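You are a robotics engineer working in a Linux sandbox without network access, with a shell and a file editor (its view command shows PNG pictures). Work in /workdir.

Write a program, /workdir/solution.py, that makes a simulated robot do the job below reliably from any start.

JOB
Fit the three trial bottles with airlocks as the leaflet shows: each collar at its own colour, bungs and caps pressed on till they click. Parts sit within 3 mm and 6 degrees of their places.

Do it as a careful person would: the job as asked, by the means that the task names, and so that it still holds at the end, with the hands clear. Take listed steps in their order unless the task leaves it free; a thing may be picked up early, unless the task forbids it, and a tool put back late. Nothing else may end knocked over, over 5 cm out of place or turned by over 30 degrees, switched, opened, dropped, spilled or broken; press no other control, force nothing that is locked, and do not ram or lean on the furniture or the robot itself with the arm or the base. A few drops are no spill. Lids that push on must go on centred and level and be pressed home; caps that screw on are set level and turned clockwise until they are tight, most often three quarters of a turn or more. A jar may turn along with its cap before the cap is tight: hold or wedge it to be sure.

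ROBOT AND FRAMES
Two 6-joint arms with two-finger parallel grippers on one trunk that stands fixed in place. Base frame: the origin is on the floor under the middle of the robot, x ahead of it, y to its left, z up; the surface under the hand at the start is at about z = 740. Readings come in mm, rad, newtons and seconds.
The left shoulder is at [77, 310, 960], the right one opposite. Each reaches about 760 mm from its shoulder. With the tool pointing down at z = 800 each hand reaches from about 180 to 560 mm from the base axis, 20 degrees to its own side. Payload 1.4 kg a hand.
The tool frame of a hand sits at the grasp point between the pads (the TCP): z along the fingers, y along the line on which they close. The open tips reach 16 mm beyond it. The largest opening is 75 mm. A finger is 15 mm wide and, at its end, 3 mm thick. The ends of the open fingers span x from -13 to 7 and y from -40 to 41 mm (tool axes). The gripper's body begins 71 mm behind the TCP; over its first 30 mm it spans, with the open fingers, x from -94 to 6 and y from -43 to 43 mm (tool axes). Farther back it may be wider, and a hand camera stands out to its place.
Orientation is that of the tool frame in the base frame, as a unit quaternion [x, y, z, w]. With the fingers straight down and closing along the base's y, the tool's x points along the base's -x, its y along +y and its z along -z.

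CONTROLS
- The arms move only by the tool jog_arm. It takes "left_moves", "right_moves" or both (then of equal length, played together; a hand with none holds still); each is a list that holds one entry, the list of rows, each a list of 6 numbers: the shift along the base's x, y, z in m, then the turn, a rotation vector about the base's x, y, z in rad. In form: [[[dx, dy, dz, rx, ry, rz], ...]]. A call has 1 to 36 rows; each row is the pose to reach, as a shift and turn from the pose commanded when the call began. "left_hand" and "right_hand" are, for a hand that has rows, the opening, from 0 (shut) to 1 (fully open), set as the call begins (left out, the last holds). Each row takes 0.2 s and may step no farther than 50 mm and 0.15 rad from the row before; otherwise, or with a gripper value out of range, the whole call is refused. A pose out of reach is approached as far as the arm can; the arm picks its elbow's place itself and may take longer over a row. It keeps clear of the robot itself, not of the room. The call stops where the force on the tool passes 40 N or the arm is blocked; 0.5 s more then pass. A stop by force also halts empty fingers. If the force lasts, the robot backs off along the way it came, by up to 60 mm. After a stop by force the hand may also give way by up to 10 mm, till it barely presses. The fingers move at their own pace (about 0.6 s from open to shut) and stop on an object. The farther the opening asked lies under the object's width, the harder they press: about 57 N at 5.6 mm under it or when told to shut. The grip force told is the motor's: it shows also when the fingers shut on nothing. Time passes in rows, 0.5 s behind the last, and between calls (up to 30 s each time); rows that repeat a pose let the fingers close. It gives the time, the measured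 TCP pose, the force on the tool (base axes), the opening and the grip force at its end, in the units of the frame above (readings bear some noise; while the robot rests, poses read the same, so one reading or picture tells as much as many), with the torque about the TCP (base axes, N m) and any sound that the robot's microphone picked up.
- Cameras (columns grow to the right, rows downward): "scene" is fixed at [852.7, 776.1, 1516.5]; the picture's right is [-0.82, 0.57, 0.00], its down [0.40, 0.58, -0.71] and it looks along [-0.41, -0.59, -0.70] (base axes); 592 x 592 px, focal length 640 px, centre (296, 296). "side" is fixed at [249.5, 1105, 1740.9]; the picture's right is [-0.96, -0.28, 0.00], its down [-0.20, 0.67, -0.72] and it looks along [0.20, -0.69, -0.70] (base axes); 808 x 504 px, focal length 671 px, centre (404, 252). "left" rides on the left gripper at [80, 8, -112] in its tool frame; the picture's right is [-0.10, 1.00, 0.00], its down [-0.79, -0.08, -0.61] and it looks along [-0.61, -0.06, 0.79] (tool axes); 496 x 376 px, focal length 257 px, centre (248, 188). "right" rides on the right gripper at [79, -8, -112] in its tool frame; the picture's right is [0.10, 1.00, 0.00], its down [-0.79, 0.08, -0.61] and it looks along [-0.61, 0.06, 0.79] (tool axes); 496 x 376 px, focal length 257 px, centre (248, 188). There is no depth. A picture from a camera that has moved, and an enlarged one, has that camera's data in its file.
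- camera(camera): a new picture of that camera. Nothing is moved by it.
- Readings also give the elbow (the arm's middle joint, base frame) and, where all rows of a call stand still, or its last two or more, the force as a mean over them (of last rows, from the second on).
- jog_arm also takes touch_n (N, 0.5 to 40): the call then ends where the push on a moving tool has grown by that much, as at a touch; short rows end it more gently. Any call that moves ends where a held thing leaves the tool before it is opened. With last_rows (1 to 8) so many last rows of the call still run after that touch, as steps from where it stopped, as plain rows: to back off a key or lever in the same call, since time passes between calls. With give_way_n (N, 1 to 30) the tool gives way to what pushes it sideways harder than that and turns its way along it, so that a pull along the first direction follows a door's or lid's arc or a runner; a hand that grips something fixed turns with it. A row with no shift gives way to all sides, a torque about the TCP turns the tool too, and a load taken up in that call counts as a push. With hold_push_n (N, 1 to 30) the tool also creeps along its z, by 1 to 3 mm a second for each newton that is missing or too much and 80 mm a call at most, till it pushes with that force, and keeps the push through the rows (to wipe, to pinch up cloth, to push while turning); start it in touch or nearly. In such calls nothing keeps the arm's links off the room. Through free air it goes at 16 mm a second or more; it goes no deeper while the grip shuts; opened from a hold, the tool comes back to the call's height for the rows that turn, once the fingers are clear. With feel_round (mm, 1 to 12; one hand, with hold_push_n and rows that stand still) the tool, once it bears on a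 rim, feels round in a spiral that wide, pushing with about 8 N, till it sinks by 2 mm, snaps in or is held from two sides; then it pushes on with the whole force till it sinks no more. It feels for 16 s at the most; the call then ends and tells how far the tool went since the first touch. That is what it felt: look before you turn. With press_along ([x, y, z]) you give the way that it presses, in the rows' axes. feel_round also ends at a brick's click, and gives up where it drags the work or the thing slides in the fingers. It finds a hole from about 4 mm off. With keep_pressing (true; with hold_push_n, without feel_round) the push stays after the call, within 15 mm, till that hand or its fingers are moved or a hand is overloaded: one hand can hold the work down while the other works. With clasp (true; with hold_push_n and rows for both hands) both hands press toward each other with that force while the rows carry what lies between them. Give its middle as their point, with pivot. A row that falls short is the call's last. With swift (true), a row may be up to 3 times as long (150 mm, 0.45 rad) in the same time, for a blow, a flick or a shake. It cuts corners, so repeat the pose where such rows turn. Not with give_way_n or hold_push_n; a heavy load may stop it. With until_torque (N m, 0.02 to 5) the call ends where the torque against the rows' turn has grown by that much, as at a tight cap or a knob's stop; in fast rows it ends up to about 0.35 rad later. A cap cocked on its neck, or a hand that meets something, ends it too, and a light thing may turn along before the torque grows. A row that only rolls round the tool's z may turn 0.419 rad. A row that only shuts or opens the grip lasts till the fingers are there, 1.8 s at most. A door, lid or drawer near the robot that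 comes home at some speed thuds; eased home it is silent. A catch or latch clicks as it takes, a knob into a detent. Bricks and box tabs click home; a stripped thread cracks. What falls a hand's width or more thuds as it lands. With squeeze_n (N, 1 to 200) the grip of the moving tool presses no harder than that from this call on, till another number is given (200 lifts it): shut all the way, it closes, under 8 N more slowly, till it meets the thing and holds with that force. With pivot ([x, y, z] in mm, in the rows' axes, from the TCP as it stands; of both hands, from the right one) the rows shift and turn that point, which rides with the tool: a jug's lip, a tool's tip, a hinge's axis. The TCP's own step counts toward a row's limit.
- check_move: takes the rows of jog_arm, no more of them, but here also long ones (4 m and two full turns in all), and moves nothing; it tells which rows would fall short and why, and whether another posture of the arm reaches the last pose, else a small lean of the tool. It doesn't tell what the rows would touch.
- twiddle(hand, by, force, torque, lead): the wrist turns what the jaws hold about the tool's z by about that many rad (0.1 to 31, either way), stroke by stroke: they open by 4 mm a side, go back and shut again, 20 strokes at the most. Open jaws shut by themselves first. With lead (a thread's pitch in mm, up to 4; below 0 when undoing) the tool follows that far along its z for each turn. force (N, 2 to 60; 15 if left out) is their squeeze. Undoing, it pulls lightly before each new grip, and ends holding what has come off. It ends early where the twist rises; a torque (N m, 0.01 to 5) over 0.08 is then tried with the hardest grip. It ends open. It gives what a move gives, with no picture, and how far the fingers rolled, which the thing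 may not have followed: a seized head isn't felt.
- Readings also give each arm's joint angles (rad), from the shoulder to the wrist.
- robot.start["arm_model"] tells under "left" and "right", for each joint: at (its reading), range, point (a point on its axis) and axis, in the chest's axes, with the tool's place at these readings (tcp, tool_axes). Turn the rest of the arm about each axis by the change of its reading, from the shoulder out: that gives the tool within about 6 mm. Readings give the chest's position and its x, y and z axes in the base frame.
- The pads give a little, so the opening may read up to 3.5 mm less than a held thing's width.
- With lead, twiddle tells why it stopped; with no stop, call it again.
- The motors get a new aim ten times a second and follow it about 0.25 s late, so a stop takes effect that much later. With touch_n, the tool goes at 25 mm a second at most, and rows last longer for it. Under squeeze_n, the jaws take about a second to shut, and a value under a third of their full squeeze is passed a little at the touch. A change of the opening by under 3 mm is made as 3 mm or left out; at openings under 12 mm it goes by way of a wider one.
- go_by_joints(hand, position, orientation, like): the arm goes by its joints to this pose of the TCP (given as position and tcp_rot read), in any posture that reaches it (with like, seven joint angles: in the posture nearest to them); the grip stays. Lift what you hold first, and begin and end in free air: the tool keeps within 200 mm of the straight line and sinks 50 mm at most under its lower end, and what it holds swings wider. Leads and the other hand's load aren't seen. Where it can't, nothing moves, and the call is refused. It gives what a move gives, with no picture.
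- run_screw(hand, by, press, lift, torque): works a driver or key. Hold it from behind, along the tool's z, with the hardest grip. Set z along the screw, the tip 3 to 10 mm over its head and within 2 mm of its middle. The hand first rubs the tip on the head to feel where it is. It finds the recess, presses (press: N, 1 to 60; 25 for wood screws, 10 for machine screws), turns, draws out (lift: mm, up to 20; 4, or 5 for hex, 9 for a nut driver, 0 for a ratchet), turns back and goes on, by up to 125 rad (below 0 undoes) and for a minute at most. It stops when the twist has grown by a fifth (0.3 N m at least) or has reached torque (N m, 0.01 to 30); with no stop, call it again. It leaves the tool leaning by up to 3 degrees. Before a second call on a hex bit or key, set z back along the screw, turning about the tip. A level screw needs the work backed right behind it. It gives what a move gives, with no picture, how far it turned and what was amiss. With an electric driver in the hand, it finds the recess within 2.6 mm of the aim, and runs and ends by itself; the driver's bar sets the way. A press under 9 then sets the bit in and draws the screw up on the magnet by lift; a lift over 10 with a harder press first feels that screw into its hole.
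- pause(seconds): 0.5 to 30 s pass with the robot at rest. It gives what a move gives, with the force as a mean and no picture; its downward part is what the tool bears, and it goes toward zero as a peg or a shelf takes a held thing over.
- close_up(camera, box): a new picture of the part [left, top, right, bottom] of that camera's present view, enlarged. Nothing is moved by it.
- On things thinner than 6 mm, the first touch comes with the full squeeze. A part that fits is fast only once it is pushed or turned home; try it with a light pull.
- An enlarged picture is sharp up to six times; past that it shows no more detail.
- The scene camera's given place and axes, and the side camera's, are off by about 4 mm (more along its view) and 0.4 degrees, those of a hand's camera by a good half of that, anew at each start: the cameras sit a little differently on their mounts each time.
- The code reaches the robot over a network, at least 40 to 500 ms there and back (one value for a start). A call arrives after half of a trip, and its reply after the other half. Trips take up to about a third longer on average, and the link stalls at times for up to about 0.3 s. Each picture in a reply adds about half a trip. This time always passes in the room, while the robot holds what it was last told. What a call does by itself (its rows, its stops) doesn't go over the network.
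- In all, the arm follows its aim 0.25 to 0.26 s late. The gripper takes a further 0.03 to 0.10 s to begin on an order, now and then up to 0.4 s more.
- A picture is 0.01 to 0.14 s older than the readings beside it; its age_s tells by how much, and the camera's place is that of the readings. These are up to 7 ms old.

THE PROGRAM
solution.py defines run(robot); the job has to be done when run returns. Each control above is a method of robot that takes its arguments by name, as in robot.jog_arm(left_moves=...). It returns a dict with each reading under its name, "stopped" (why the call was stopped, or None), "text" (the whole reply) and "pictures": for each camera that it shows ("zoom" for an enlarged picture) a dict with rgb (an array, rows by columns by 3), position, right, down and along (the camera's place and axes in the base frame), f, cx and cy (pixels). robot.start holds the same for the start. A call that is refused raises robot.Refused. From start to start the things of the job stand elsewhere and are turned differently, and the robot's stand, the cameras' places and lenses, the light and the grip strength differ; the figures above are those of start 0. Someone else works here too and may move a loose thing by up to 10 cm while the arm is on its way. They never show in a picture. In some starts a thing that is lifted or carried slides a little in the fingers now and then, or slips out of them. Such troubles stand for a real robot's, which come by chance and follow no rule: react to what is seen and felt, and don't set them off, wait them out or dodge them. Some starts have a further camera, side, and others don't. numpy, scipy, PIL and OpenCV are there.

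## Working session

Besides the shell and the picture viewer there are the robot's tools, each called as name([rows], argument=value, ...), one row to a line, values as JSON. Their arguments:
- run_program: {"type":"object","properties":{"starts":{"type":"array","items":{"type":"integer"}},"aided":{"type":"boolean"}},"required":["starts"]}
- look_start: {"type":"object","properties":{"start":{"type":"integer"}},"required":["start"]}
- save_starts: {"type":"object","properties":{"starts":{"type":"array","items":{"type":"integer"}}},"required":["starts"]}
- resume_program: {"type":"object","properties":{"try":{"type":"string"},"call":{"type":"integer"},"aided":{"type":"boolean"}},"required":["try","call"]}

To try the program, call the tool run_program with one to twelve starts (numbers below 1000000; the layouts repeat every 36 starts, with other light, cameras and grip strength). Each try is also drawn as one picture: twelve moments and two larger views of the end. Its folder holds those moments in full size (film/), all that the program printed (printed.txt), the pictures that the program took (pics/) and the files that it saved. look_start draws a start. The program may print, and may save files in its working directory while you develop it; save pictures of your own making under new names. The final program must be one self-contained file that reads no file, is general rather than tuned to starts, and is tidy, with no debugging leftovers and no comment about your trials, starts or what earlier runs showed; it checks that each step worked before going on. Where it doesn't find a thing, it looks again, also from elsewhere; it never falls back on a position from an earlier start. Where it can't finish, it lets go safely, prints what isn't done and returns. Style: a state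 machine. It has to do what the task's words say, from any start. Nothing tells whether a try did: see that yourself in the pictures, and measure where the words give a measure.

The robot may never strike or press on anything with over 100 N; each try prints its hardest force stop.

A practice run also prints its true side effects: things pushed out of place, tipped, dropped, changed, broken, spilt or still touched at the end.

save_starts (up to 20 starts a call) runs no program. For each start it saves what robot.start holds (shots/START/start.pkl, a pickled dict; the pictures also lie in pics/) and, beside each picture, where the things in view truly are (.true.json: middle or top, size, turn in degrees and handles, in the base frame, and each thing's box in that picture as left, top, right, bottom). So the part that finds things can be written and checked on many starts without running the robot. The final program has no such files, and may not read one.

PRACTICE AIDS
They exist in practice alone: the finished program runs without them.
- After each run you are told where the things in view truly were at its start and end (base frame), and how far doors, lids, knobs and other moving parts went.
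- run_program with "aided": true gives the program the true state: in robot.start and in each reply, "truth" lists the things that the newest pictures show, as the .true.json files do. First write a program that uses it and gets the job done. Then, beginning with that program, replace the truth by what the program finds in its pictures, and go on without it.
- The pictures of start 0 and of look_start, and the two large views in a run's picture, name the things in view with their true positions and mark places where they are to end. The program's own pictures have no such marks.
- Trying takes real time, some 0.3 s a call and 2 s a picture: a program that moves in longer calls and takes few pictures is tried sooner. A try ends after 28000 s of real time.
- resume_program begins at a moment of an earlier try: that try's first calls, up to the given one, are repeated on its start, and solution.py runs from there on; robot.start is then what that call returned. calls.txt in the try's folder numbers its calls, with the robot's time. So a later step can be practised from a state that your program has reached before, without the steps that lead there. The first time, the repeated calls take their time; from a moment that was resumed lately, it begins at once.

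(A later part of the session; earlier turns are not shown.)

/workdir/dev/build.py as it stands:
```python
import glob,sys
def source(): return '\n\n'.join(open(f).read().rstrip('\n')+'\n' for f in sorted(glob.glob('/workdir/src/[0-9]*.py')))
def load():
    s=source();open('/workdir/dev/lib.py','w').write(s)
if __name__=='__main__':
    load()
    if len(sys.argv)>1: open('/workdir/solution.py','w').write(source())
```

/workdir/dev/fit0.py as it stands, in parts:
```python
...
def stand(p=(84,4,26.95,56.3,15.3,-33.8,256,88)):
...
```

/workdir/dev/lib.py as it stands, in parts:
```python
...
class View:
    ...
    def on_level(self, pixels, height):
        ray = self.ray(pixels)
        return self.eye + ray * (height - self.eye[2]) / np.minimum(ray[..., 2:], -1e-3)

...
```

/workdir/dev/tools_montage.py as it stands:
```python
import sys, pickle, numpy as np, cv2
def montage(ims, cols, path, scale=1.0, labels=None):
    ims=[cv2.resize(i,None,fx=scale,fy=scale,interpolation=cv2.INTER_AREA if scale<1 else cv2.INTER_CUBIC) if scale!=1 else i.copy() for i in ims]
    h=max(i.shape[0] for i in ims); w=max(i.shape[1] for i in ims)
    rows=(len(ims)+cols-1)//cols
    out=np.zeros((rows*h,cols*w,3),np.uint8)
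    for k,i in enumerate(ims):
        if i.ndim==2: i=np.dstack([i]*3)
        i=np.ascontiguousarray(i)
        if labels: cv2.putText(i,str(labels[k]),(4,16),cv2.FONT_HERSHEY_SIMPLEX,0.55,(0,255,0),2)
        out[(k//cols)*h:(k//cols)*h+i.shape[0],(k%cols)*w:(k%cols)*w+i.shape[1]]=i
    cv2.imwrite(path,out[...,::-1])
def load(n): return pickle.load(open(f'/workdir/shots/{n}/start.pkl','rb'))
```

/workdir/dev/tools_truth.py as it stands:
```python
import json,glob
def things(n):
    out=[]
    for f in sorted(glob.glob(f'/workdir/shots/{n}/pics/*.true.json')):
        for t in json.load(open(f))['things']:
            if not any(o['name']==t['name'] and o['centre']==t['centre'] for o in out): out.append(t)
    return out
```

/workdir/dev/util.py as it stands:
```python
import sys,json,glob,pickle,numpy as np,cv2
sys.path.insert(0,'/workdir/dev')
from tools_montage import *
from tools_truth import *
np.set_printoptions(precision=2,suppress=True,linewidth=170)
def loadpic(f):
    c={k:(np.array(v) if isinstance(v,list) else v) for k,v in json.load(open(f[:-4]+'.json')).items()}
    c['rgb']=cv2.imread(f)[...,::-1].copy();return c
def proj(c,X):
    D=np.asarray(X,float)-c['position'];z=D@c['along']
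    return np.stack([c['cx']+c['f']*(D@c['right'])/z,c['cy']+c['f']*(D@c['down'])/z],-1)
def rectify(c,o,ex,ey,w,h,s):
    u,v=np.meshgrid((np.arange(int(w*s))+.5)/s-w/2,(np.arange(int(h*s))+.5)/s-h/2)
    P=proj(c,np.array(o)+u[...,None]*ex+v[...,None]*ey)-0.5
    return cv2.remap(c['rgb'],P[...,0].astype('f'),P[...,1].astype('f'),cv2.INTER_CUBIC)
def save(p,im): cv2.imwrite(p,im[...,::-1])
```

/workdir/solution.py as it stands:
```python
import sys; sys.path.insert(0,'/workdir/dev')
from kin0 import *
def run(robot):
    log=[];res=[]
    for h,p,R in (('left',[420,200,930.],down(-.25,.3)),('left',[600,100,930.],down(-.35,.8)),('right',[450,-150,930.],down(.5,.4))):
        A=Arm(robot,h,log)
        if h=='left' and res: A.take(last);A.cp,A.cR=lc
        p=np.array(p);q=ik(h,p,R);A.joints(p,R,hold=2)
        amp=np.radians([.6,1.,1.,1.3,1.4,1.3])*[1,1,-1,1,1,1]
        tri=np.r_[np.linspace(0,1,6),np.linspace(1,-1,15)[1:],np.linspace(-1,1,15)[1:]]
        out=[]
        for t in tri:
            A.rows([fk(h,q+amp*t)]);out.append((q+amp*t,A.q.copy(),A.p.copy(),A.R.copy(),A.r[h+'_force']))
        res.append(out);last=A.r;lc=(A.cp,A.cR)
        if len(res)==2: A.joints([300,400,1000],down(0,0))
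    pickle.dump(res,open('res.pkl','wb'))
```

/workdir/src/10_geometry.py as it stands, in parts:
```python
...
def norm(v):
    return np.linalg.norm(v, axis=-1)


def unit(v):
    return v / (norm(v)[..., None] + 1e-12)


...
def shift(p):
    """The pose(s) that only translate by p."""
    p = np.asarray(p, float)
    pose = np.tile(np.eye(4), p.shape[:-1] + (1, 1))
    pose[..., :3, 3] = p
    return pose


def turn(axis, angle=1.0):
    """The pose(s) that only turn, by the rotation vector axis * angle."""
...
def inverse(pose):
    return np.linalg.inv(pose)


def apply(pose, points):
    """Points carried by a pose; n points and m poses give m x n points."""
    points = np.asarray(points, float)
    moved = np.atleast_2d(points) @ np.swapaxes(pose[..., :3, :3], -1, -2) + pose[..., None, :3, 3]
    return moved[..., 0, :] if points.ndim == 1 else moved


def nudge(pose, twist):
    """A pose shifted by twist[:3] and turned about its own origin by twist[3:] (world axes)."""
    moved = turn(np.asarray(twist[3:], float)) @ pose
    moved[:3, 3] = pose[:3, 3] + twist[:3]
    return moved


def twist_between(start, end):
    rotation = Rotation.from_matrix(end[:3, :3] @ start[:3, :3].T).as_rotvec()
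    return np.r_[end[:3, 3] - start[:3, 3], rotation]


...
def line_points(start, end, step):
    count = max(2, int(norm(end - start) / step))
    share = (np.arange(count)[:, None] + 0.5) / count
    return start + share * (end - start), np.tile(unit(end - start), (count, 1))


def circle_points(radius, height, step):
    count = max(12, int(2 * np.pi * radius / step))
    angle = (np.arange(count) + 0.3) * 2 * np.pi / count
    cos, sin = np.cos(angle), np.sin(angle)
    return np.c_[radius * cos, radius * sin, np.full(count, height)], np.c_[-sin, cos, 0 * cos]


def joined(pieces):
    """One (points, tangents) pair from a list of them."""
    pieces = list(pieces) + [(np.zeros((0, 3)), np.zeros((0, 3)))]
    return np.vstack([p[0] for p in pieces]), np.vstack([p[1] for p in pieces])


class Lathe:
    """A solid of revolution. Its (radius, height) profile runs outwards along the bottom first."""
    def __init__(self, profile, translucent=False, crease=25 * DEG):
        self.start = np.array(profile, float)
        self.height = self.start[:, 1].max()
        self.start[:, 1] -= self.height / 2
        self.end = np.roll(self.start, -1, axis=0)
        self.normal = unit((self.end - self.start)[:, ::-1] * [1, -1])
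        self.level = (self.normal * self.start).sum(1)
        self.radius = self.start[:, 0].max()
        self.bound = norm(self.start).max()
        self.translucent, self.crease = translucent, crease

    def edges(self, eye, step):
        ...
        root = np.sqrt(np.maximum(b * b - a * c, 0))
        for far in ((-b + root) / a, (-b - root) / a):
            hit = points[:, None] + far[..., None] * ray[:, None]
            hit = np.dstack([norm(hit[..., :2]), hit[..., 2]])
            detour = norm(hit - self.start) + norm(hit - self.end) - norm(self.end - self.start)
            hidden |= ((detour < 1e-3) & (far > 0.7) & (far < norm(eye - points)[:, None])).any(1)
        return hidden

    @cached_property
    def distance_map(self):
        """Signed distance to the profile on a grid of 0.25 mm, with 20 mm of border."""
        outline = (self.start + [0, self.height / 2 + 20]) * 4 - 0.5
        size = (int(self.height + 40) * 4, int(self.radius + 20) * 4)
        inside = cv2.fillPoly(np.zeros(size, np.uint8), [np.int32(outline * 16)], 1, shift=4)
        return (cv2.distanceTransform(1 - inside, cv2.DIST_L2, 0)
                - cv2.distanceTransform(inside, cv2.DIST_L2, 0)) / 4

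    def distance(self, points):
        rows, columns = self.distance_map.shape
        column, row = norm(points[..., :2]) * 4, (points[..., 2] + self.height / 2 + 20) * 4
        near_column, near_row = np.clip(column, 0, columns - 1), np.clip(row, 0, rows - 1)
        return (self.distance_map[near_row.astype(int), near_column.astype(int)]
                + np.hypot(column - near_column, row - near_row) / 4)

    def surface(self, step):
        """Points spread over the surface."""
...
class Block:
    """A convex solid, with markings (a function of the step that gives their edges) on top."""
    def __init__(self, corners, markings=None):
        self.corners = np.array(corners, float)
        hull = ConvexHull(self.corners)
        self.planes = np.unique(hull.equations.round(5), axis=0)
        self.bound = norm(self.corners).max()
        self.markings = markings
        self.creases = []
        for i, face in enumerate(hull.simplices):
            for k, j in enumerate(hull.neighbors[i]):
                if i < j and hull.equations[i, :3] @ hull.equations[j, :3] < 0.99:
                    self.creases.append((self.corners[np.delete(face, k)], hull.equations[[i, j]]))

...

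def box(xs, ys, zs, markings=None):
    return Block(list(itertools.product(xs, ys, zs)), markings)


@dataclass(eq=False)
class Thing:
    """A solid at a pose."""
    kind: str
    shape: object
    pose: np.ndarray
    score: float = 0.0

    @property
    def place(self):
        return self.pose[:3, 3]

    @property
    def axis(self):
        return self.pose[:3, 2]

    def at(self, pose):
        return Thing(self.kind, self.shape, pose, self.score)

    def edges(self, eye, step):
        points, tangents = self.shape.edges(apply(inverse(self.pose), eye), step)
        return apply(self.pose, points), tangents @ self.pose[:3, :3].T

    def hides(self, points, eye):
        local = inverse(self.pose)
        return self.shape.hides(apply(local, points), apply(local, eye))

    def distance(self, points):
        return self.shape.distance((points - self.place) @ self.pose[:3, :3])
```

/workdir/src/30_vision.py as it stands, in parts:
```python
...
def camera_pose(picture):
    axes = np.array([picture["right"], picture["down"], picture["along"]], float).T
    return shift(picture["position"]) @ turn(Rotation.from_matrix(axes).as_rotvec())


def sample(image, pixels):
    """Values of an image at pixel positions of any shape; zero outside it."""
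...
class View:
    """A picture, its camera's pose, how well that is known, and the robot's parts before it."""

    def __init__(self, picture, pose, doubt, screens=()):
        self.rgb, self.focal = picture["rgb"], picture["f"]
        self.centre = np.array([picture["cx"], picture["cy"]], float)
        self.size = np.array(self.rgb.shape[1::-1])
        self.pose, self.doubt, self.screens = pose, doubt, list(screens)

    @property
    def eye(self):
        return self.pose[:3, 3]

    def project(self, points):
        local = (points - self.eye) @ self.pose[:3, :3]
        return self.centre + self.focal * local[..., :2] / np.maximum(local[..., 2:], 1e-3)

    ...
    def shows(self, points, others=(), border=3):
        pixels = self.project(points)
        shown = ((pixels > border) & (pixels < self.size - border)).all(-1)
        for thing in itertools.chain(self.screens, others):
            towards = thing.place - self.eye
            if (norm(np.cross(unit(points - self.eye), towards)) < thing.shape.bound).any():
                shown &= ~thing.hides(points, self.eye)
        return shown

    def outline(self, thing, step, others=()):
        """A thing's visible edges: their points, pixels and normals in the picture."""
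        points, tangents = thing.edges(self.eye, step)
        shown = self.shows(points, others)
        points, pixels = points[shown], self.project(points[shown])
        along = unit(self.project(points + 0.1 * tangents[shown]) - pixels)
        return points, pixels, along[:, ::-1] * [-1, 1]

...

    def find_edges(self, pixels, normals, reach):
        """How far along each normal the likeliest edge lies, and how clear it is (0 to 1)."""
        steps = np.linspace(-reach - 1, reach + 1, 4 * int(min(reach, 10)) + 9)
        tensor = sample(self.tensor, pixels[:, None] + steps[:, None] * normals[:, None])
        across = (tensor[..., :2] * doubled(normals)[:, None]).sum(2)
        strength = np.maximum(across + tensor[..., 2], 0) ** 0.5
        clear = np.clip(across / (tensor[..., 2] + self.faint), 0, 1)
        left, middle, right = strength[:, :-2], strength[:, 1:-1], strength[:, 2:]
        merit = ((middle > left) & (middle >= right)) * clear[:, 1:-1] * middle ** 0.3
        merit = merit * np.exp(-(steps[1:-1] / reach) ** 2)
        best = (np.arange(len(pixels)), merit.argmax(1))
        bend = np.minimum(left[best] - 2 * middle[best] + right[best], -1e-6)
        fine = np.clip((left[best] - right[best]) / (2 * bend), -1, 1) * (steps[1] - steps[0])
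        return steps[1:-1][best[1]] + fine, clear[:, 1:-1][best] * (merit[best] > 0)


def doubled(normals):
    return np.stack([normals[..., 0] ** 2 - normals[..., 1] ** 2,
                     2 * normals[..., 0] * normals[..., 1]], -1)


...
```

```bash
cd /workdir; python3 - <<'E'
import pickle
S=pickle.load(open('shots/0/start.pkl','rb'));print(S['pictures']['left']['along'].tolist(),S['pictures']['scene']['along'].tolist(),S['left_joint angles']);print(S['text'][:600])
E
sed -n 52,58p dev/fit0.py | cut -c1-260
python3 - <<'E'
import re
s=open('/workdir/src/10_geometry.py').read()
s=s.replace('''def box(xs, ys, zs, markings=None):''','''class Balls:
    """A solid made of balls, each given as (x, y, z, radius)."""

    def __init__(self, balls):
        self.centres, self.radii = balls[:, :3], balls[:, 3]
        self.bound = (norm(self.centres) + self.radii).max()

    def hides(self, points, eye):
        ray, towards = unit(points - eye), self.centres - eye
        along = ray @ towards.T
        return ((norm(towards) ** 2 - along ** 2 < self.radii ** 2) & (along > self.radii)
                & (along < norm(points - eye)[:, None])).any(1)

    def distance(self, points):
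        return (norm(points[..., None, :] - self.centres) - self.radii).min(-1)


def box(xs, ys, zs, markings=None):''')
s=s.replace('''def joined(pieces):''','''def rectangle_points(centre, half_x, half_y, step):
    corners = centre + np.array([(-1, -1, 0), (1, -1, 0), (1, 1, 0), (-1, 1, 0)]) * [half_x, half_y, 0]
    return joined(line_points(corners[i - 1], corners[i], step) for i in range(4))


def joined(pieces):''')
s=s.replace('''def circle_points(radius, height, step):
    count = max(12, int(2 * np.pi * radius / step))
    angle = (np.arange(count) + 0.3) * 2 * np.pi / count
    cos, sin = np.cos(angle), np.sin(angle)
    return np.c_[radius * cos, radius * sin, np.full(count, height)], np.c_[-sin, cos, 0 * cos]''','''def circle_points(centre, radius, step):
    count = max(12, int(2 * np.pi * radius / step))
    angle = (np.arange(count) + 0.3) * 2 * np.pi / count
    cos, sin = np.cos(angle), np.sin(angle)
    return centre + radius * np.c_[cos, sin, 0 * cos], np.c_[-sin, cos, 0 * cos]''')
s=s.replace("circle_points(radius, height, step)","circle_points(height * UP, radius, step)")
open('/workdir/src/10_geometry.py','w').write(s)
E
cat > src/20_shapes.py <<'E'
# ---------------------------------------------------------------------------------------------
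# The shapes of the parts, the furniture and the robot
# ---------------------------------------------------------------------------------------------

TABLE_TOP = 740.0
WELLS = {"red": np.array([-84.0, 4, 15]), "yellow": np.array([0.0, 4, 15]),
         "green": np.array([84.0, 4, 15])}
LABELS = {colour: well - [0, 37.8, 0] for colour, well in WELLS.items()}


def stand_markings(step):
    return ([circle_points(well, 26.95, step) for well in WELLS.values()]
            + [rectangle_points(label, 28.15, 7.65, step) for label in LABELS.values()])


STAND = box((-128, 128), (-44, 44), (-15, 15), stand_markings)

BOTTLE = Lathe([(0, 0), (24, 0), (25.9, 2.3), (25.9, 71), (24.8, 76), (21.1, 79.1), (14.1, 80.2),
                (14.05, 94.4), (14.8, 95.1), (14.9, 98.9), (14.1, 100), (11.65, 100),
                (11.1, 98.9), (11, 80), (0, 80)])
COLLAR = Lathe([(15.6, 0), (21, 0), (21, 10.1), (20.2, 11), (16.75, 11), (15.55, 9.75)])
BUNG = Lathe([(4.75, 0), (9.1, 0), (10.65, 2.5), (10.7, 14), (16.2, 14), (17, 14.8), (17, 24),
              (16, 25), (6.3, 25), (4.8, 23.4)])
BODY = Lathe([(0, 0), (3.4, 0), (4.4, 1.5), (4.5, 20.6), (15.9, 20.8), (15.9, 63), (13.9, 63),
              (13.9, 23.5), (6, 23.5), (5.95, 51.3), (0, 51.3)], translucent=True)
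BELL = Lathe([(7.5, 0), (10.35, 0), (10.4, 24.3), (9.5, 25.5), (0, 25.5), (0, 23.5), (7.5, 23.5)])
CAP = Lathe([(16.5, 0), (19, 0), (18.95, 9.85), (18, 11), (0, 11), (0, 9), (16.5, 9)])

# A finger's outline in the tool's frame, as (x, z, thickness): its tip, then its root.
FINGER = ([(-7, 16, 3), (6, 16, 3), (-21, -2, 7.5), (6, 0, 7), (-40, -23, 14), (6, -23, 14)],
          [(-40, -23, 14), (6, -23, 14), (-62, -40, 21), (-95, -53, 26), (-95, -62, 26), (6, -62, 26)])
FINGER_BLOCKS = {side: [Block([(x, side * y, z) for x, z, thick in piece for y in (0, thick)])
                        for piece in FINGER] for side in (-1, 1)}
FINGER_BALLS = np.array([(x, radius, z, radius) for z, radius, xs in (
    (14.5, 1.7, (-6, -0.5, 4.5)), (10, 2.3, (-9, -2.5, 4)), (4, 3.2, (-13, -5, 3)),
    (-4, 4.3, (-19, -8.5, 2)), (-14, 5.8, (-27, -13, 0.5)), (-26, 7.8, (-37, -19, -1)),
    (-40, 10.5, (-52, -28, -4)), (-54, 13, (-84, -58, -32, -6))) for x in xs])
HAND_BALLS = np.array([(x, y, -73, 18) for x in (-82, -57, -32, -7) for y in (-29, 0, 29)]
                      + [(-44, 0, z, 33) for z in (-105, -135, -165)]
                      + [(x, 0, -122, 12) for x in (5, 28, 51)], float)
CAMERA_BALL = np.array([86, 8, -122, 21.0])
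WRIST_BALLS = np.array([(-45, 0, 0, 36), (-78, 0, 0, 36), (-40, 0, -45, 36), (0, 0, -74, 46)], float)
FOREARM_BALLS = np.array([(-60 * min(z / 60, 1), 0, z, 45) for z in (0, 50, 100, 150, 200)], float)
UPPER_ARM_BALLS = np.array([(0, 0, z, 55) for z in (0, 66, 132, 198)], float)
OPEN = 75.0
E
cat > src/40_robot.py <<'E'
# ---------------------------------------------------------------------------------------------
# The robot: kinematics, cameras and arms
# ---------------------------------------------------------------------------------------------

SHOULDER_REACH, UPPER_ARM, FOREARM, WRIST = 20.0, 264.0, np.array([-60.0, 0, 245]), 74.0
TOOL = np.array([44, 0, 166.3])
JOINT_LIMITS = np.array([[-2.0, -1.45, 0.45, -1.5, -1.4, -2.02], [2.0, 2.0, 2.95, 1.5, 1.4, 2.02]])


def link_poses(joints):
    """Poses of the upper arm, forearm, wrist and tool in the shoulder's frame."""
    swing, lift, elbow, pitch, yaw, roll = np.moveaxis(joints, -1, 0)
    upper = turn(UP, swing) @ shift(SHOULDER_REACH * EX) @ turn(EY, lift)
    fore = upper @ shift(UPPER_ARM * UP) @ turn(EY, elbow)
    wrist = fore @ shift(FOREARM) @ turn(EY, pitch) @ shift(WRIST * UP)
    return upper, fore, wrist, wrist @ turn(EX, yaw) @ turn(UP, roll) @ shift(TOOL)


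def joints_for(tool):
    """The elbow-up joint angles for tool poses in the shoulder's frame; straight if too far."""
    wrist = apply(tool, -TOOL)
    swing = np.arctan2(wrist[..., 1], wrist[..., 0])
    axes = turn(UP, -swing) @ tool
    pitch = np.arctan2(axes[..., 0, 2], axes[..., 2, 2]) % (2 * np.pi)
    out = norm(wrist[..., :2]) - SHOULDER_REACH - WRIST * np.sin(pitch)
    rise, fore = wrist[..., 2] - WRIST * np.cos(pitch), norm(FOREARM)
    bend = np.arccos(np.clip((out ** 2 + rise ** 2 - UPPER_ARM ** 2 - fore ** 2)
                             / (2 * UPPER_ARM * fore), -1, 1))
    lift = np.arctan2(out, rise) - np.arctan2(fore * np.sin(bend), UPPER_ARM + fore * np.cos(bend))
    elbow = bend - np.arctan2(FOREARM[0], FOREARM[2])
    return np.stack([swing, lift, elbow, pitch - lift - elbow,
                     np.arcsin(np.clip(-axes[..., 1, 2], -1, 1)),
                     np.arctan2(axes[..., 1, 0], axes[..., 1, 1])], -1)


class Camera:
    """A fixed camera. The errors of its told pose are learnt from sightings of the stand."""

    spread = np.r_[[5.0] * 3, [0.4 * DEG] * 3]

    def __init__(self, robot, name):
        self.robot, self.name = robot, name
        self.first = robot.start["pictures"][name]
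        self.errors, self.sightings = np.zeros(len(self.spread)), []

    def told(self):
        return camera_pose(self.first)

    def corrected(self, told, errors):
        return nudge(told, errors)

    def learn(self, view, seen, stand):
        """Take in that the stand was fitted as `seen` in a view of this camera."""
        floor = np.diag(np.r_[[0.4] * 3, [0.15 * DEG] * 3] ** 2)
        weight = np.linalg.cholesky(np.linalg.inv(seen.covariance + floor)).T
        self.sightings.append((view.told, inverse(view.pose) @ seen.thing.pose, stand.pose, weight))

        def misfit(scaled):
            return np.concatenate([scaled] + [
                weight @ twist_between(truth, self.corrected(told, scaled * self.spread) @ relative)
                for told, relative, truth, weight in self.sightings])

        solution = least_squares(misfit, self.errors / self.spread, loss="soft_l1", f_scale=2.5)
        self.errors = solution.x * self.spread

    def present(self):
        """A view with the camera's present pose, to aim with."""
        return View(self.first, self.corrected(self.told(), self.errors))

    def take(self, window=None):
        """A new picture: all of it, or the window [left, top, right, bottom] enlarged."""
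        if window is None:
            picture = self.robot.camera(camera=self.name)["pictures"][self.name]
        else:
            window = [int(round(edge)) for edge in window]
            picture = self.robot.close_up(camera=self.name, box=window)["pictures"]["zoom"]
        return View(picture, self.corrected(camera_pose(picture), self.errors))

    def window(self, points, border):
        """The window that shows these points with a border in mm, or None if they are outside."""
        view = self.present()
        pixels, middle = view.project(points), points.mean(0)
        if not view.shows(middle[None])[0]:
            return None
        low, high = pixels.min(0), pixels.max(0)
        half = ((high - low) / 2 + border * view.scale(middle)) / view.size
        half = np.clip(half.max(), 1 / 12, 1 / 2) * view.size
        centre = np.clip((low + high) / 2, half, view.size - half)
        return np.r_[centre - half, centre + half]


class Arm(Camera):
    """An arm with its hand camera. Joint angles are as read; poses are true ones.

    Its errors are those of the joint readings, of the shoulder's place and lean, and of the
    camera's mount. Friction makes each joint trail its aim, which the moves make up for.
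    """

    spread = np.r_[np.array([1, 1, 1, 4, 1.5, 3]) * DEG, [12.0] * 3, [0.6 * DEG] * 2,
                   [1.5] * 3, [0.25 * DEG] * 3]

    def __init__(self, robot, name):
        super().__init__(robot, name)
        self.side = 1 if name == "left" else -1
        self.shoulder = np.array(robot.start["chest position"]) + [60, 300 * self.side, 0]
        self.read(robot.start)
        self.mount = inverse(self.read_pose(self.joints)) @ camera_pose(self.first)
        self.aim, self.opening = self.joints, OPEN
        self.sag = np.zeros(6)
        self.play = np.array([0.08, 0.22, 0.15, 0.45, 0.5, 0.5]) * DEG

    def read(self, reply):
        rotation = Rotation.from_quat(reply[f"{self.name}_tcp_rot"]).as_rotvec()
        self.joints = joints_for(shift(reply[f"{self.name}_position"] - self.shoulder) @ turn(rotation))
        self.width = reply[f"{self.name}_gripper_width"]
        self.reply = reply

    def read_pose(self, joints):
        return shift(self.shoulder) @ link_poses(joints)[-1]

    def base(self, errors):
        return shift(self.shoulder + errors[6:9]) @ turn(np.r_[errors[9:11], 0])

    def told(self):
        return self.read_pose(self.joints) @ self.mount

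    def corrected(self, told, errors):
        joints = joints_for(shift(-self.shoulder) @ told @ inverse(self.mount))
        return self.base(errors) @ link_poses(joints + errors[:6])[-1] @ nudge(self.mount, errors[11:])

    def pose(self, joints=None):
        joints = self.joints if joints is None else joints
        return self.base(self.errors) @ link_poses(joints + self.errors[:6])[-1]

    def solve(self, poses):
        """The joint angles for tool poses, and by how much they lie within their limits."""
        true = joints_for(inverse(self.base(self.errors)) @ poses)
        joints = true - self.errors[:6]
        room = np.minimum(np.minimum(joints, true) - JOINT_LIMITS[0],
                          JOINT_LIMITS[1] - np.maximum(joints, true))
        return joints, room.min(-1)

    def balls(self, joints, opening):
        """The centres and radii of balls that fill the arm, finger tips first."""
        finger = FINGER_BALLS + [0, opening / 2, 0, 0]
        hand = np.vstack([finger, finger * [1, -1, 1, 1], HAND_BALLS, CAMERA_BALL * [1, self.side, 1, 1]])
        groups = (hand, WRIST_BALLS, FOREARM_BALLS, UPPER_ARM_BALLS)
        links = link_poses(joints + self.errors[:6])[::-1]
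        centres = [apply(self.base(self.errors) @ link, group[:, :3]) for link, group in zip(links, groups)]
        return np.concatenate(centres, -2), np.vstack(groups)[:, 3]

    def bulk(self):
        """The arm as it stands now, as an obstacle."""
        return Thing("arm", Balls(np.column_stack(self.balls(self.joints, self.width))), np.eye(4))

    def fingers(self):
        return [Thing("finger", block, self.pose() @ shift(side * self.width / 2 * EY))
                for side, blocks in FINGER_BLOCKS.items() for block in blocks]

    def jog(self, path, opening=None, **options):
        """Play one row for each set of joint angles; returns whether a stop ended it."""
        if opening is not None:
            self.opening = opening
            options[f"{self.name}_hand"] = float(np.clip(opening / OPEN, 0, 1))
        for first in range(0, len(path), 36):
            start, piece = self.read_pose(self.aim), np.array(path[first:first + 36])
            rows = [(twist_between(start, pose) * [1e-3, 1e-3, 1e-3, 1, 1, 1]).tolist()
                    for pose in self.read_pose(piece)]
            self.read(self.robot.jog_arm(**{f"{self.name}_moves": [rows]}, **options))
            self.aim = piece[-1]
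            if self.reply["stopped"]:
                self.aim, self.sag = self.joints, np.zeros(6)
                return True
        return False

    def timed(self, corners, pace):
        """Rows through these joint angles, at most `pace` mm apart and eased at every corner."""
        rows = []
        for start, end in zip(corners, corners[1:]):
            poses = self.read_pose(np.linspace(start, end, 13))
            steps = np.array([twist_between(a, b) for a, b in zip(poses, poses[1:])])
            length = 12 * max(norm(steps[:, :3]).max(), 330 * norm(steps[:, 3:]).max())
            count = int(np.ceil(length / pace)) + (length > pace)
            strides = np.minimum(np.minimum(np.arange(count), np.arange(count)[::-1]) + 0.5, 1)
            rows += list(start + (np.cumsum(strides) / strides.sum())[:, None] * (end - start))
        return rows

    def go(self, corners, pace=42.0, **options):
        """Move through joint angles, aiming past the last by the friction's lag."""
        corners = [self.joints] + list(corners)
        heading = np.tanh((corners[-1] - corners[-2]) / (0.12 * DEG))
        aim = corners[-1] + self.sag + self.play * heading
        rows = self.timed([self.aim] + corners[1:-1] + [aim], pace)
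        if self.jog(rows + [aim], **options):
            return False
        missed = np.clip(corners[-1] - self.joints, -DEG, DEG) * heading ** 2
        if pace < 12:
            self.sag = self.sag + 0.5 * missed
            self.play = np.clip(self.play + 0.2 * missed * heading, 0.03 * DEG, DEG)
        return True
E
python3 - <<'E'
s=open('/workdir/src/30_vision.py').read()
s=s.replace('''    def __init__(self, picture, pose, doubt, screens=()):
        self.rgb, self.focal = picture["rgb"], picture["f"]
        self.centre = np.array([picture["cx"], picture["cy"]], float)
        self.size = np.array(self.rgb.shape[1::-1])
        self.pose, self.doubt, self.screens = pose, doubt, list(screens)
''','''    def __init__(self, picture, pose):
        self.rgb, self.focal = picture["rgb"], picture["f"]
        self.centre = np.array([picture["cx"], picture["cy"]], float)
        self.size = np.array(self.rgb.shape[1::-1])
        self.told, self.pose = camera_pose(picture), pose
        self.doubt, self.screens = 1.0, []
''')
s=s.replace('''        shown = ((pixels > border) & (pixels < self.size - border)).all(-1)
''','''        shown = ((pixels > border) & (pixels < self.size - border)).all(-1)
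        shown &= (points - self.eye) @ self.pose[:3, 2] > 0
''')
a=s.index('@dataclass\nclass Fit')
s=s[:a]+'''@dataclass
class Fit:
    """A fitted thing, the share of its visible edges that were found, and their length."""
    thing: Thing
    match: float
    seen: float
    covariance: np.ndarray


def edge_equations(thing, view, slack, reach, others):
    """One equation for each edge point, in the thing's twist and the picture's slide and swell."""
    points, pixels, normals = view.outline(thing, thing.shape.step, others)
    scale, outward = view.scale(thing.place), pixels - view.project(thing.place)
    sliding = np.c_[normals * scale, (outward * normals).sum(1)]
    pixels = pixels + slack[:2] * scale + slack[2] * outward
    window, noise = max(reach * scale, 1.5), max(0.5, 0.15 * scale)
    gaps, clear = view.find_edges(pixels, normals, window)
    depth, sight = (points - view.eye) @ view.pose[:3, 2], ((pixels - view.centre) * normals).sum(1)
    push = np.c_[normals * view.focal, -sight] @ view.pose[:3, :3].T / depth[:, None]
    slopes = np.c_[push, np.cross(points - thing.place, push), sliding]
    return slopes / noise, gaps / noise, clear, np.full(len(points), max(0.4 * window / noise, 1.2))


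def fit_together(things, spreads, views, reaches, others=()):
    """Move things till their edges lie on those in the pictures; returns a Fit for each.

    spreads: how far each thing may shift (mm) and turn (rad). reaches: how far to look for edges
    (mm), round by round. Each picture may slide by its doubt and swell a little, for all things
    alike, so that their relative places come out better than the cameras' poses are known.
    """
    anchors, count = things, 6 * len(things)
    prior = np.concatenate([np.repeat(spread, 6 // len(spread)) for spread in spreads]
                           + [[view.doubt, view.doubt, 0.004] for view in views]) ** -2.0
    slack = np.zeros((len(views), 3))
    for reach in reaches:
        equations = []
        for (i, thing), (k, view) in itertools.product(enumerate(things), enumerate(views)):
            screens = list(others) + things[:i] + things[i + 1:]
            slopes, *rest = edge_equations(thing, view, slack[k], reach, screens)
            rows = np.zeros((len(slopes), len(prior)))
            rows[:, np.r_[6 * i:6 * i + 6, count + 3 * k:count + 3 * k + 3]] = slopes
            equations.append((rows, *rest, np.full(len(rows), i)))
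        rows, gaps, weights, widths, owners = map(np.concatenate, zip(*equations))
        state = np.concatenate([twist_between(anchor.pose, thing.pose)
                                for anchor, thing in zip(anchors, things)] + [slack.ravel()])
        change = np.zeros(len(prior))
        for _ in range(4):
            trust = weights / (1 + ((gaps - rows @ change) / widths) ** 2) ** 2
            hessian = rows.T @ (rows * trust[:, None]) / 4 + np.diag(prior)
            change = np.linalg.solve(hessian, rows.T @ (trust * gaps) / 4 - prior * state)
        things = [thing.at(nudge(thing.pose, change[6 * i:6 * i + 6])) for i, thing in enumerate(things)]
        slack = slack + change[count:].reshape(-1, 3)
    found, covariance = np.sqrt(weights) * (abs(gaps - rows @ change) < 1.5), np.linalg.inv(hessian)
    return [Fit(thing, found[owners == i].sum() / max((owners == i).sum(), 1),
                (owners == i).sum() * thing.shape.step, covariance[6 * i:6 * i + 6, 6 * i:6 * i + 6])
            for i, thing in enumerate(things)]


def fit(thing, spread, views, reaches, others=()):
    return fit_together([thing], [spread], views, reaches, others)[0]
'''
s=s.replace('''    def find_edges(self''','''    @cached_property
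    def hsv(self):
        """Hue in degrees, saturation from 0 to 1, and value, each as an image."""
        return cv2.split(cv2.cvtColor(self.smooth, cv2.COLOR_RGB2HSV))

    def agreement(self, pixels, normals):
        """How well the picture's edges run along an outline, from -1 to 1."""
        return (sample(self.directions, pixels) * doubled(normals)).sum((-2, -1)) / max(len(normals), 1)

    def find_edges(self''')
open('/workdir/src/30_vision.py','w').write(s)
s=open('/workdir/src/10_geometry.py').read()
s=s.replace('''        self.bound = norm(self.start).max()
''','''        self.bound = norm(self.start).max()
        self.step = max(self.bound / 25, 1.0)
''').replace('''        self.bound = norm(self.corners).max()
''','''        self.bound = norm(self.corners).max()
        self.step = self.bound / 35
''')
open('/workdir/src/10_geometry.py','w').write(s)
E
```

```text
[0.6006, -0.0494, -0.798] [-0.4054, -0.5853, -0.7022] [-0.545, 0.091, 0.0, 1.789, 1.269, 1.58, -0.534]
clock: 0.0
left_position: [266.6, 453.1, 965.7]
left_tcp_rot: [-0.005, 1.0, 0.002, -0.005]
left_force: [0.3, 0.2, 1.0]
left_wrist_torque: [0.01, 0.02, -0.01]
left_gripper_width: 75.0
left_grip_force: 0.1
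left_joint angles: [-0.545, 0.091, 0.0, 1.789, 1.269, 1.58, -0.534]
left_elbow: [97.9, 323.0, 1222.9]
right_position: [307.7, -136.4, 1021.6]
right_tcp_rot: [-0.004, 1.0, 0.007, 0.008]
right_force: [-0.1, -0.1, -0.4]
right_wrist_torque: [0.05, -0.01, 0.01]
right_gripper_width: 75.0
right_grip_force: 0.1
right_joint angles: [0.511, 0.236, 0.0, 1.393, 1.492, 1.567, 0.503]
right_elbow: [130.9, -2
def labels(v,guess,rad):
    hsv=cv2.cvtColor(v.rgb,cv2.COLOR_RGB2HSV).astype(int);H,S,V=hsv[...,0],hsv[...,1],hsv[...,2];out=[]
    for m,g in zip((((H<5)|(H>172))&(S>120)&(V>120),(H>20)&(H<32)&(S>140)&(V>130),(H>55)&(H<85)&(S>80)&(V>90)),guess):
        m=cv2.morphologyEx(m.astype('uint8'),cv2.MORPH_CLOSE,np.ones((5,5)));n,_,st,ce=cv2.connectedComponentsWithStats(m)
        c=[(np.linalg.norm(ce[i]-g),ce[i]+.5) for i in range(1,n) if st[i,4]>40 and np.linalg.norm(ce[i]-g)<rad]
        out.append(min(c,key=lambda a:a[0])[1] if c else None)
    return out
```

```bash
cd /workdir/dev; python3 build.py; cat > beam.py <<'E'
from util import *
from lib import *
from prof import draw
ims=[];L=[]
B=Thing('b',box((-95,95),(-420,420),(820,893)),np.eye(4))
for n in range(36):
  for cam in ('scene','side'):
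    c=load(n)['pictures'][cam];v=View(c,camera_pose(c))
    if v.shows(B.shape.corners).sum()>=6 and len(ims)<6:
        im=cv2.resize((255*(v.rgb/255)**.6).astype('uint8'),None,fx=1,fy=1)
        for u in v.outline(B,15.)[1]: cv2.circle(im,(int(u[0]),int(u[1])),1,(0,255,0),-1)
        ims.append(im);L.append(f'{n} {cam} {np.round(v.eye)}')
montage(ims,2,'/workdir/tmp/a.png',1,L)
E
python3 beam.py
```

```text
(no output)
```

View /workdir/tmp/a.png

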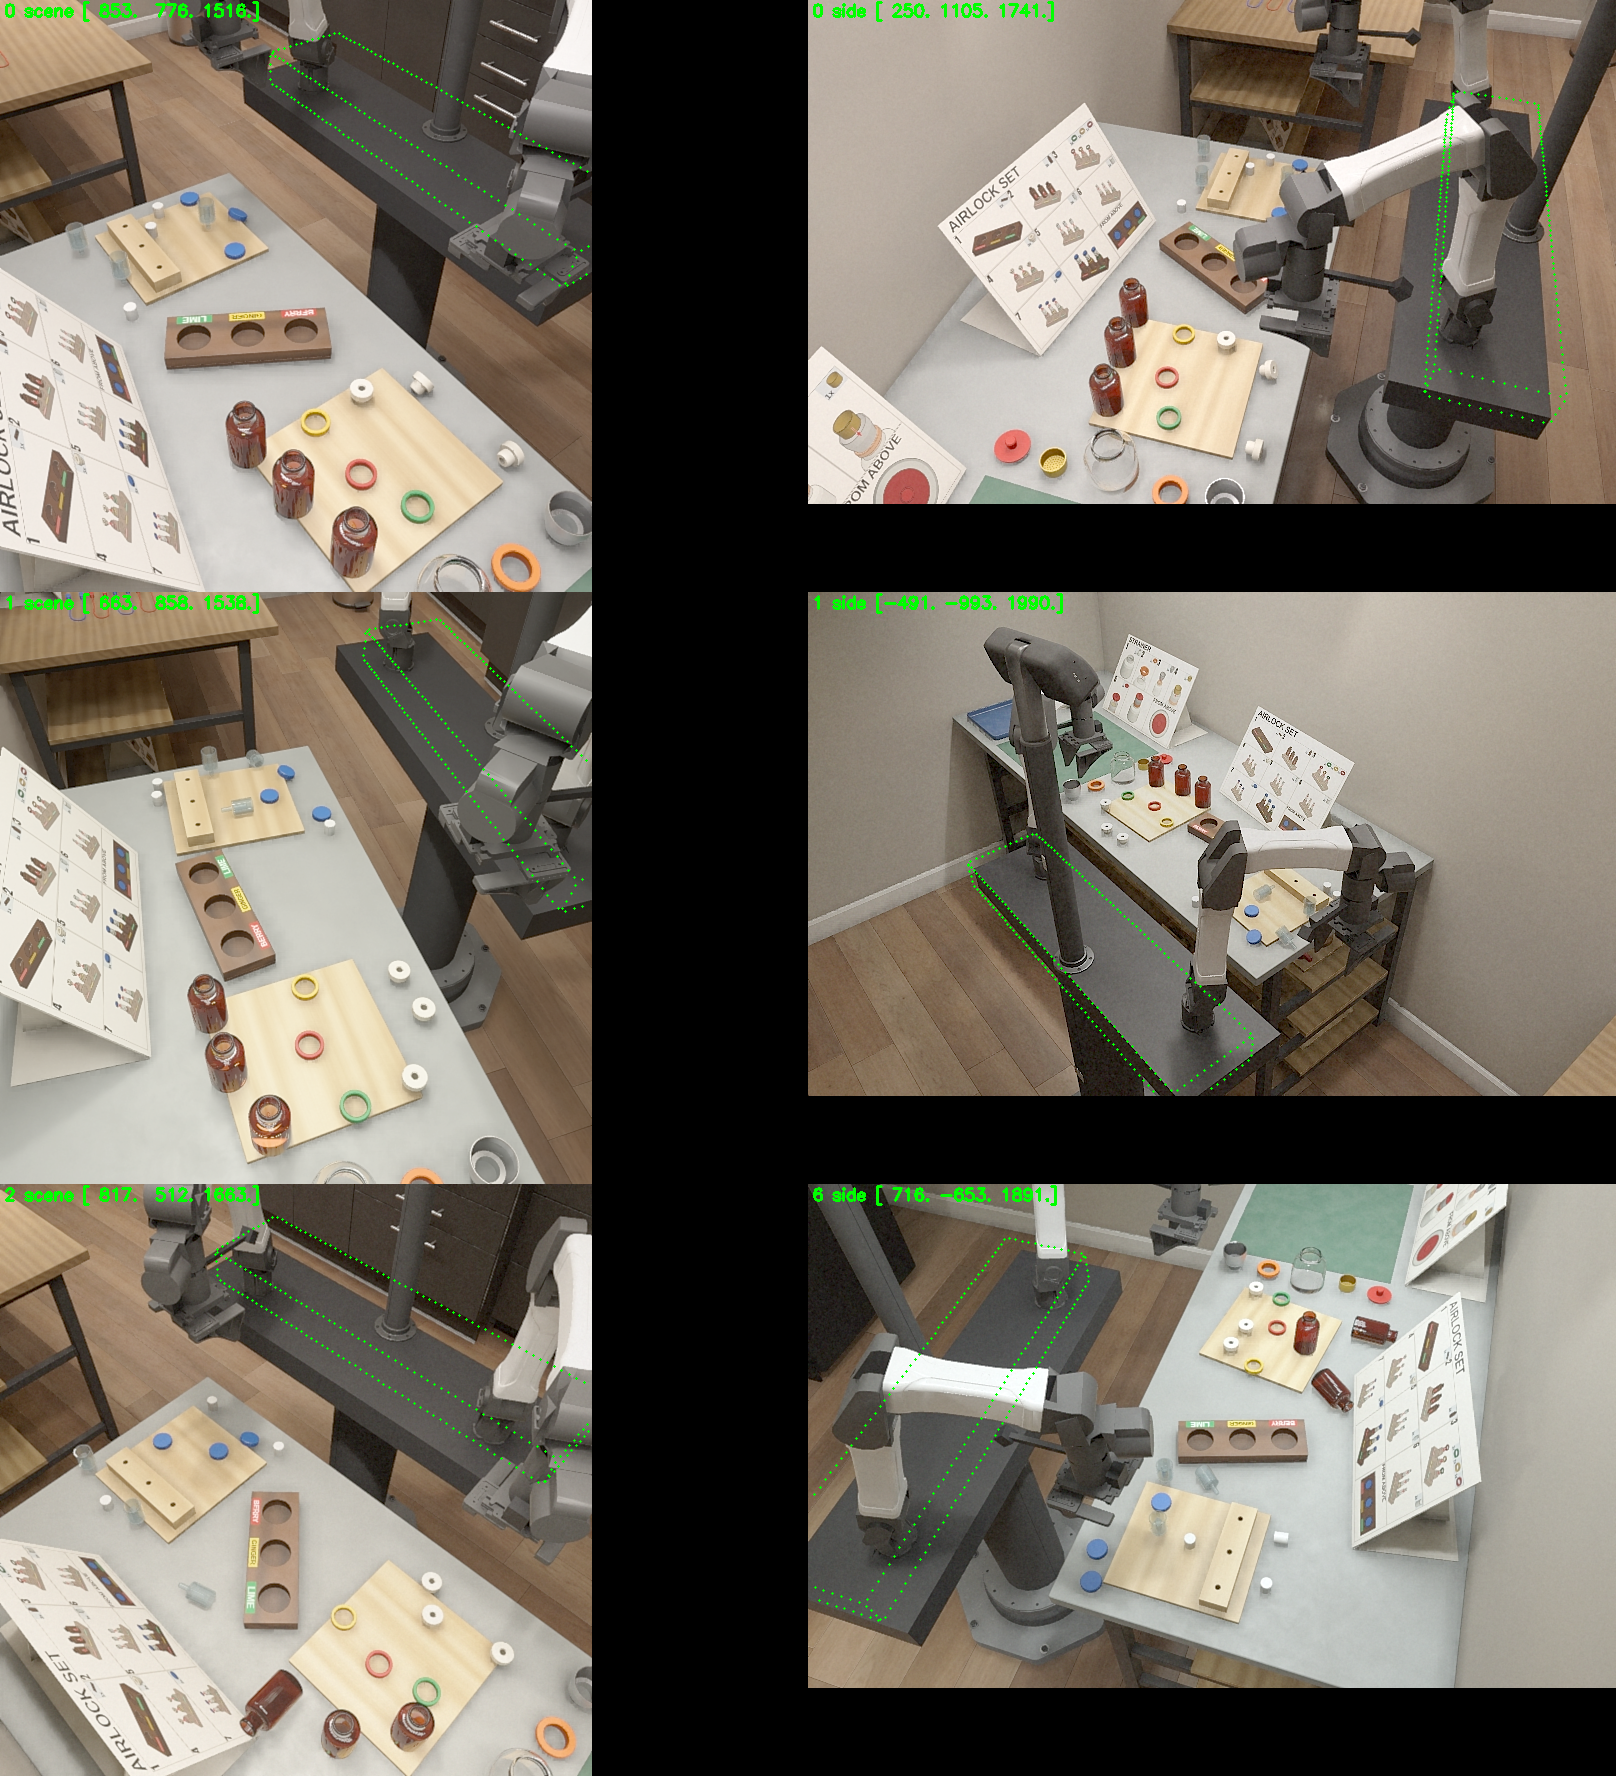

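```bash
cd /workdir/dev; cat > beam.py <<'E'
from util import *
from lib import *
def V(n,cam): c=load(n)['pictures'][cam];return View(c,camera_pose(c))
for z in (893,880):
  print(z,V(0,'side').on_level([[576,373],[743,412],[617,100],[713,235]],z),V(6,'side').on_level([[314,84],[113,438]],z),V(1,'scene').on_level([[336,54],[430,42]],z),V(1,'side').on_level([[470,435],[265,368]],z),V(0,'scene').on_level([[244,85],[445,130]],z))
E
python3 beam.py
```

```text
893 [[ 168.61  451.6   893.  ]
 [ -71.59  452.09  893.  ]
 [ 159.35 -361.05  893.  ]
 [ -42.16   66.55  893.  ]] [[ 189.47  401.87  893.  ]
 [ 191.68 -419.98  893.  ]] [[ 190.33 -366.12  893.  ]
 [ -40.17 -356.77  893.  ]] [[ 145.91 -436.77  893.  ]
 [ -64.86  -31.93  893.  ]] [[ 225.53 -319.51  893.  ]
 [   9.24   50.44  893.  ]]
880 [[ 167.37  441.58  880.  ]
 [ -76.51  442.08  880.  ]
 [ 157.97 -383.52  880.  ]
 [ -46.63   50.63  880.  ]] [[ 182.61  415.61  880.  ]
 [ 184.84 -416.95  880.  ]] [[ 180.81 -390.79  880.  ]
 [ -54.33 -381.25  880.  ]] [[ 153.46 -430.17  880.  ]
 [ -59.8   -20.54  880.  ]] [[ 212.45 -342.35  880.  ]
 [  -8.35   35.31  880.  ]]
```

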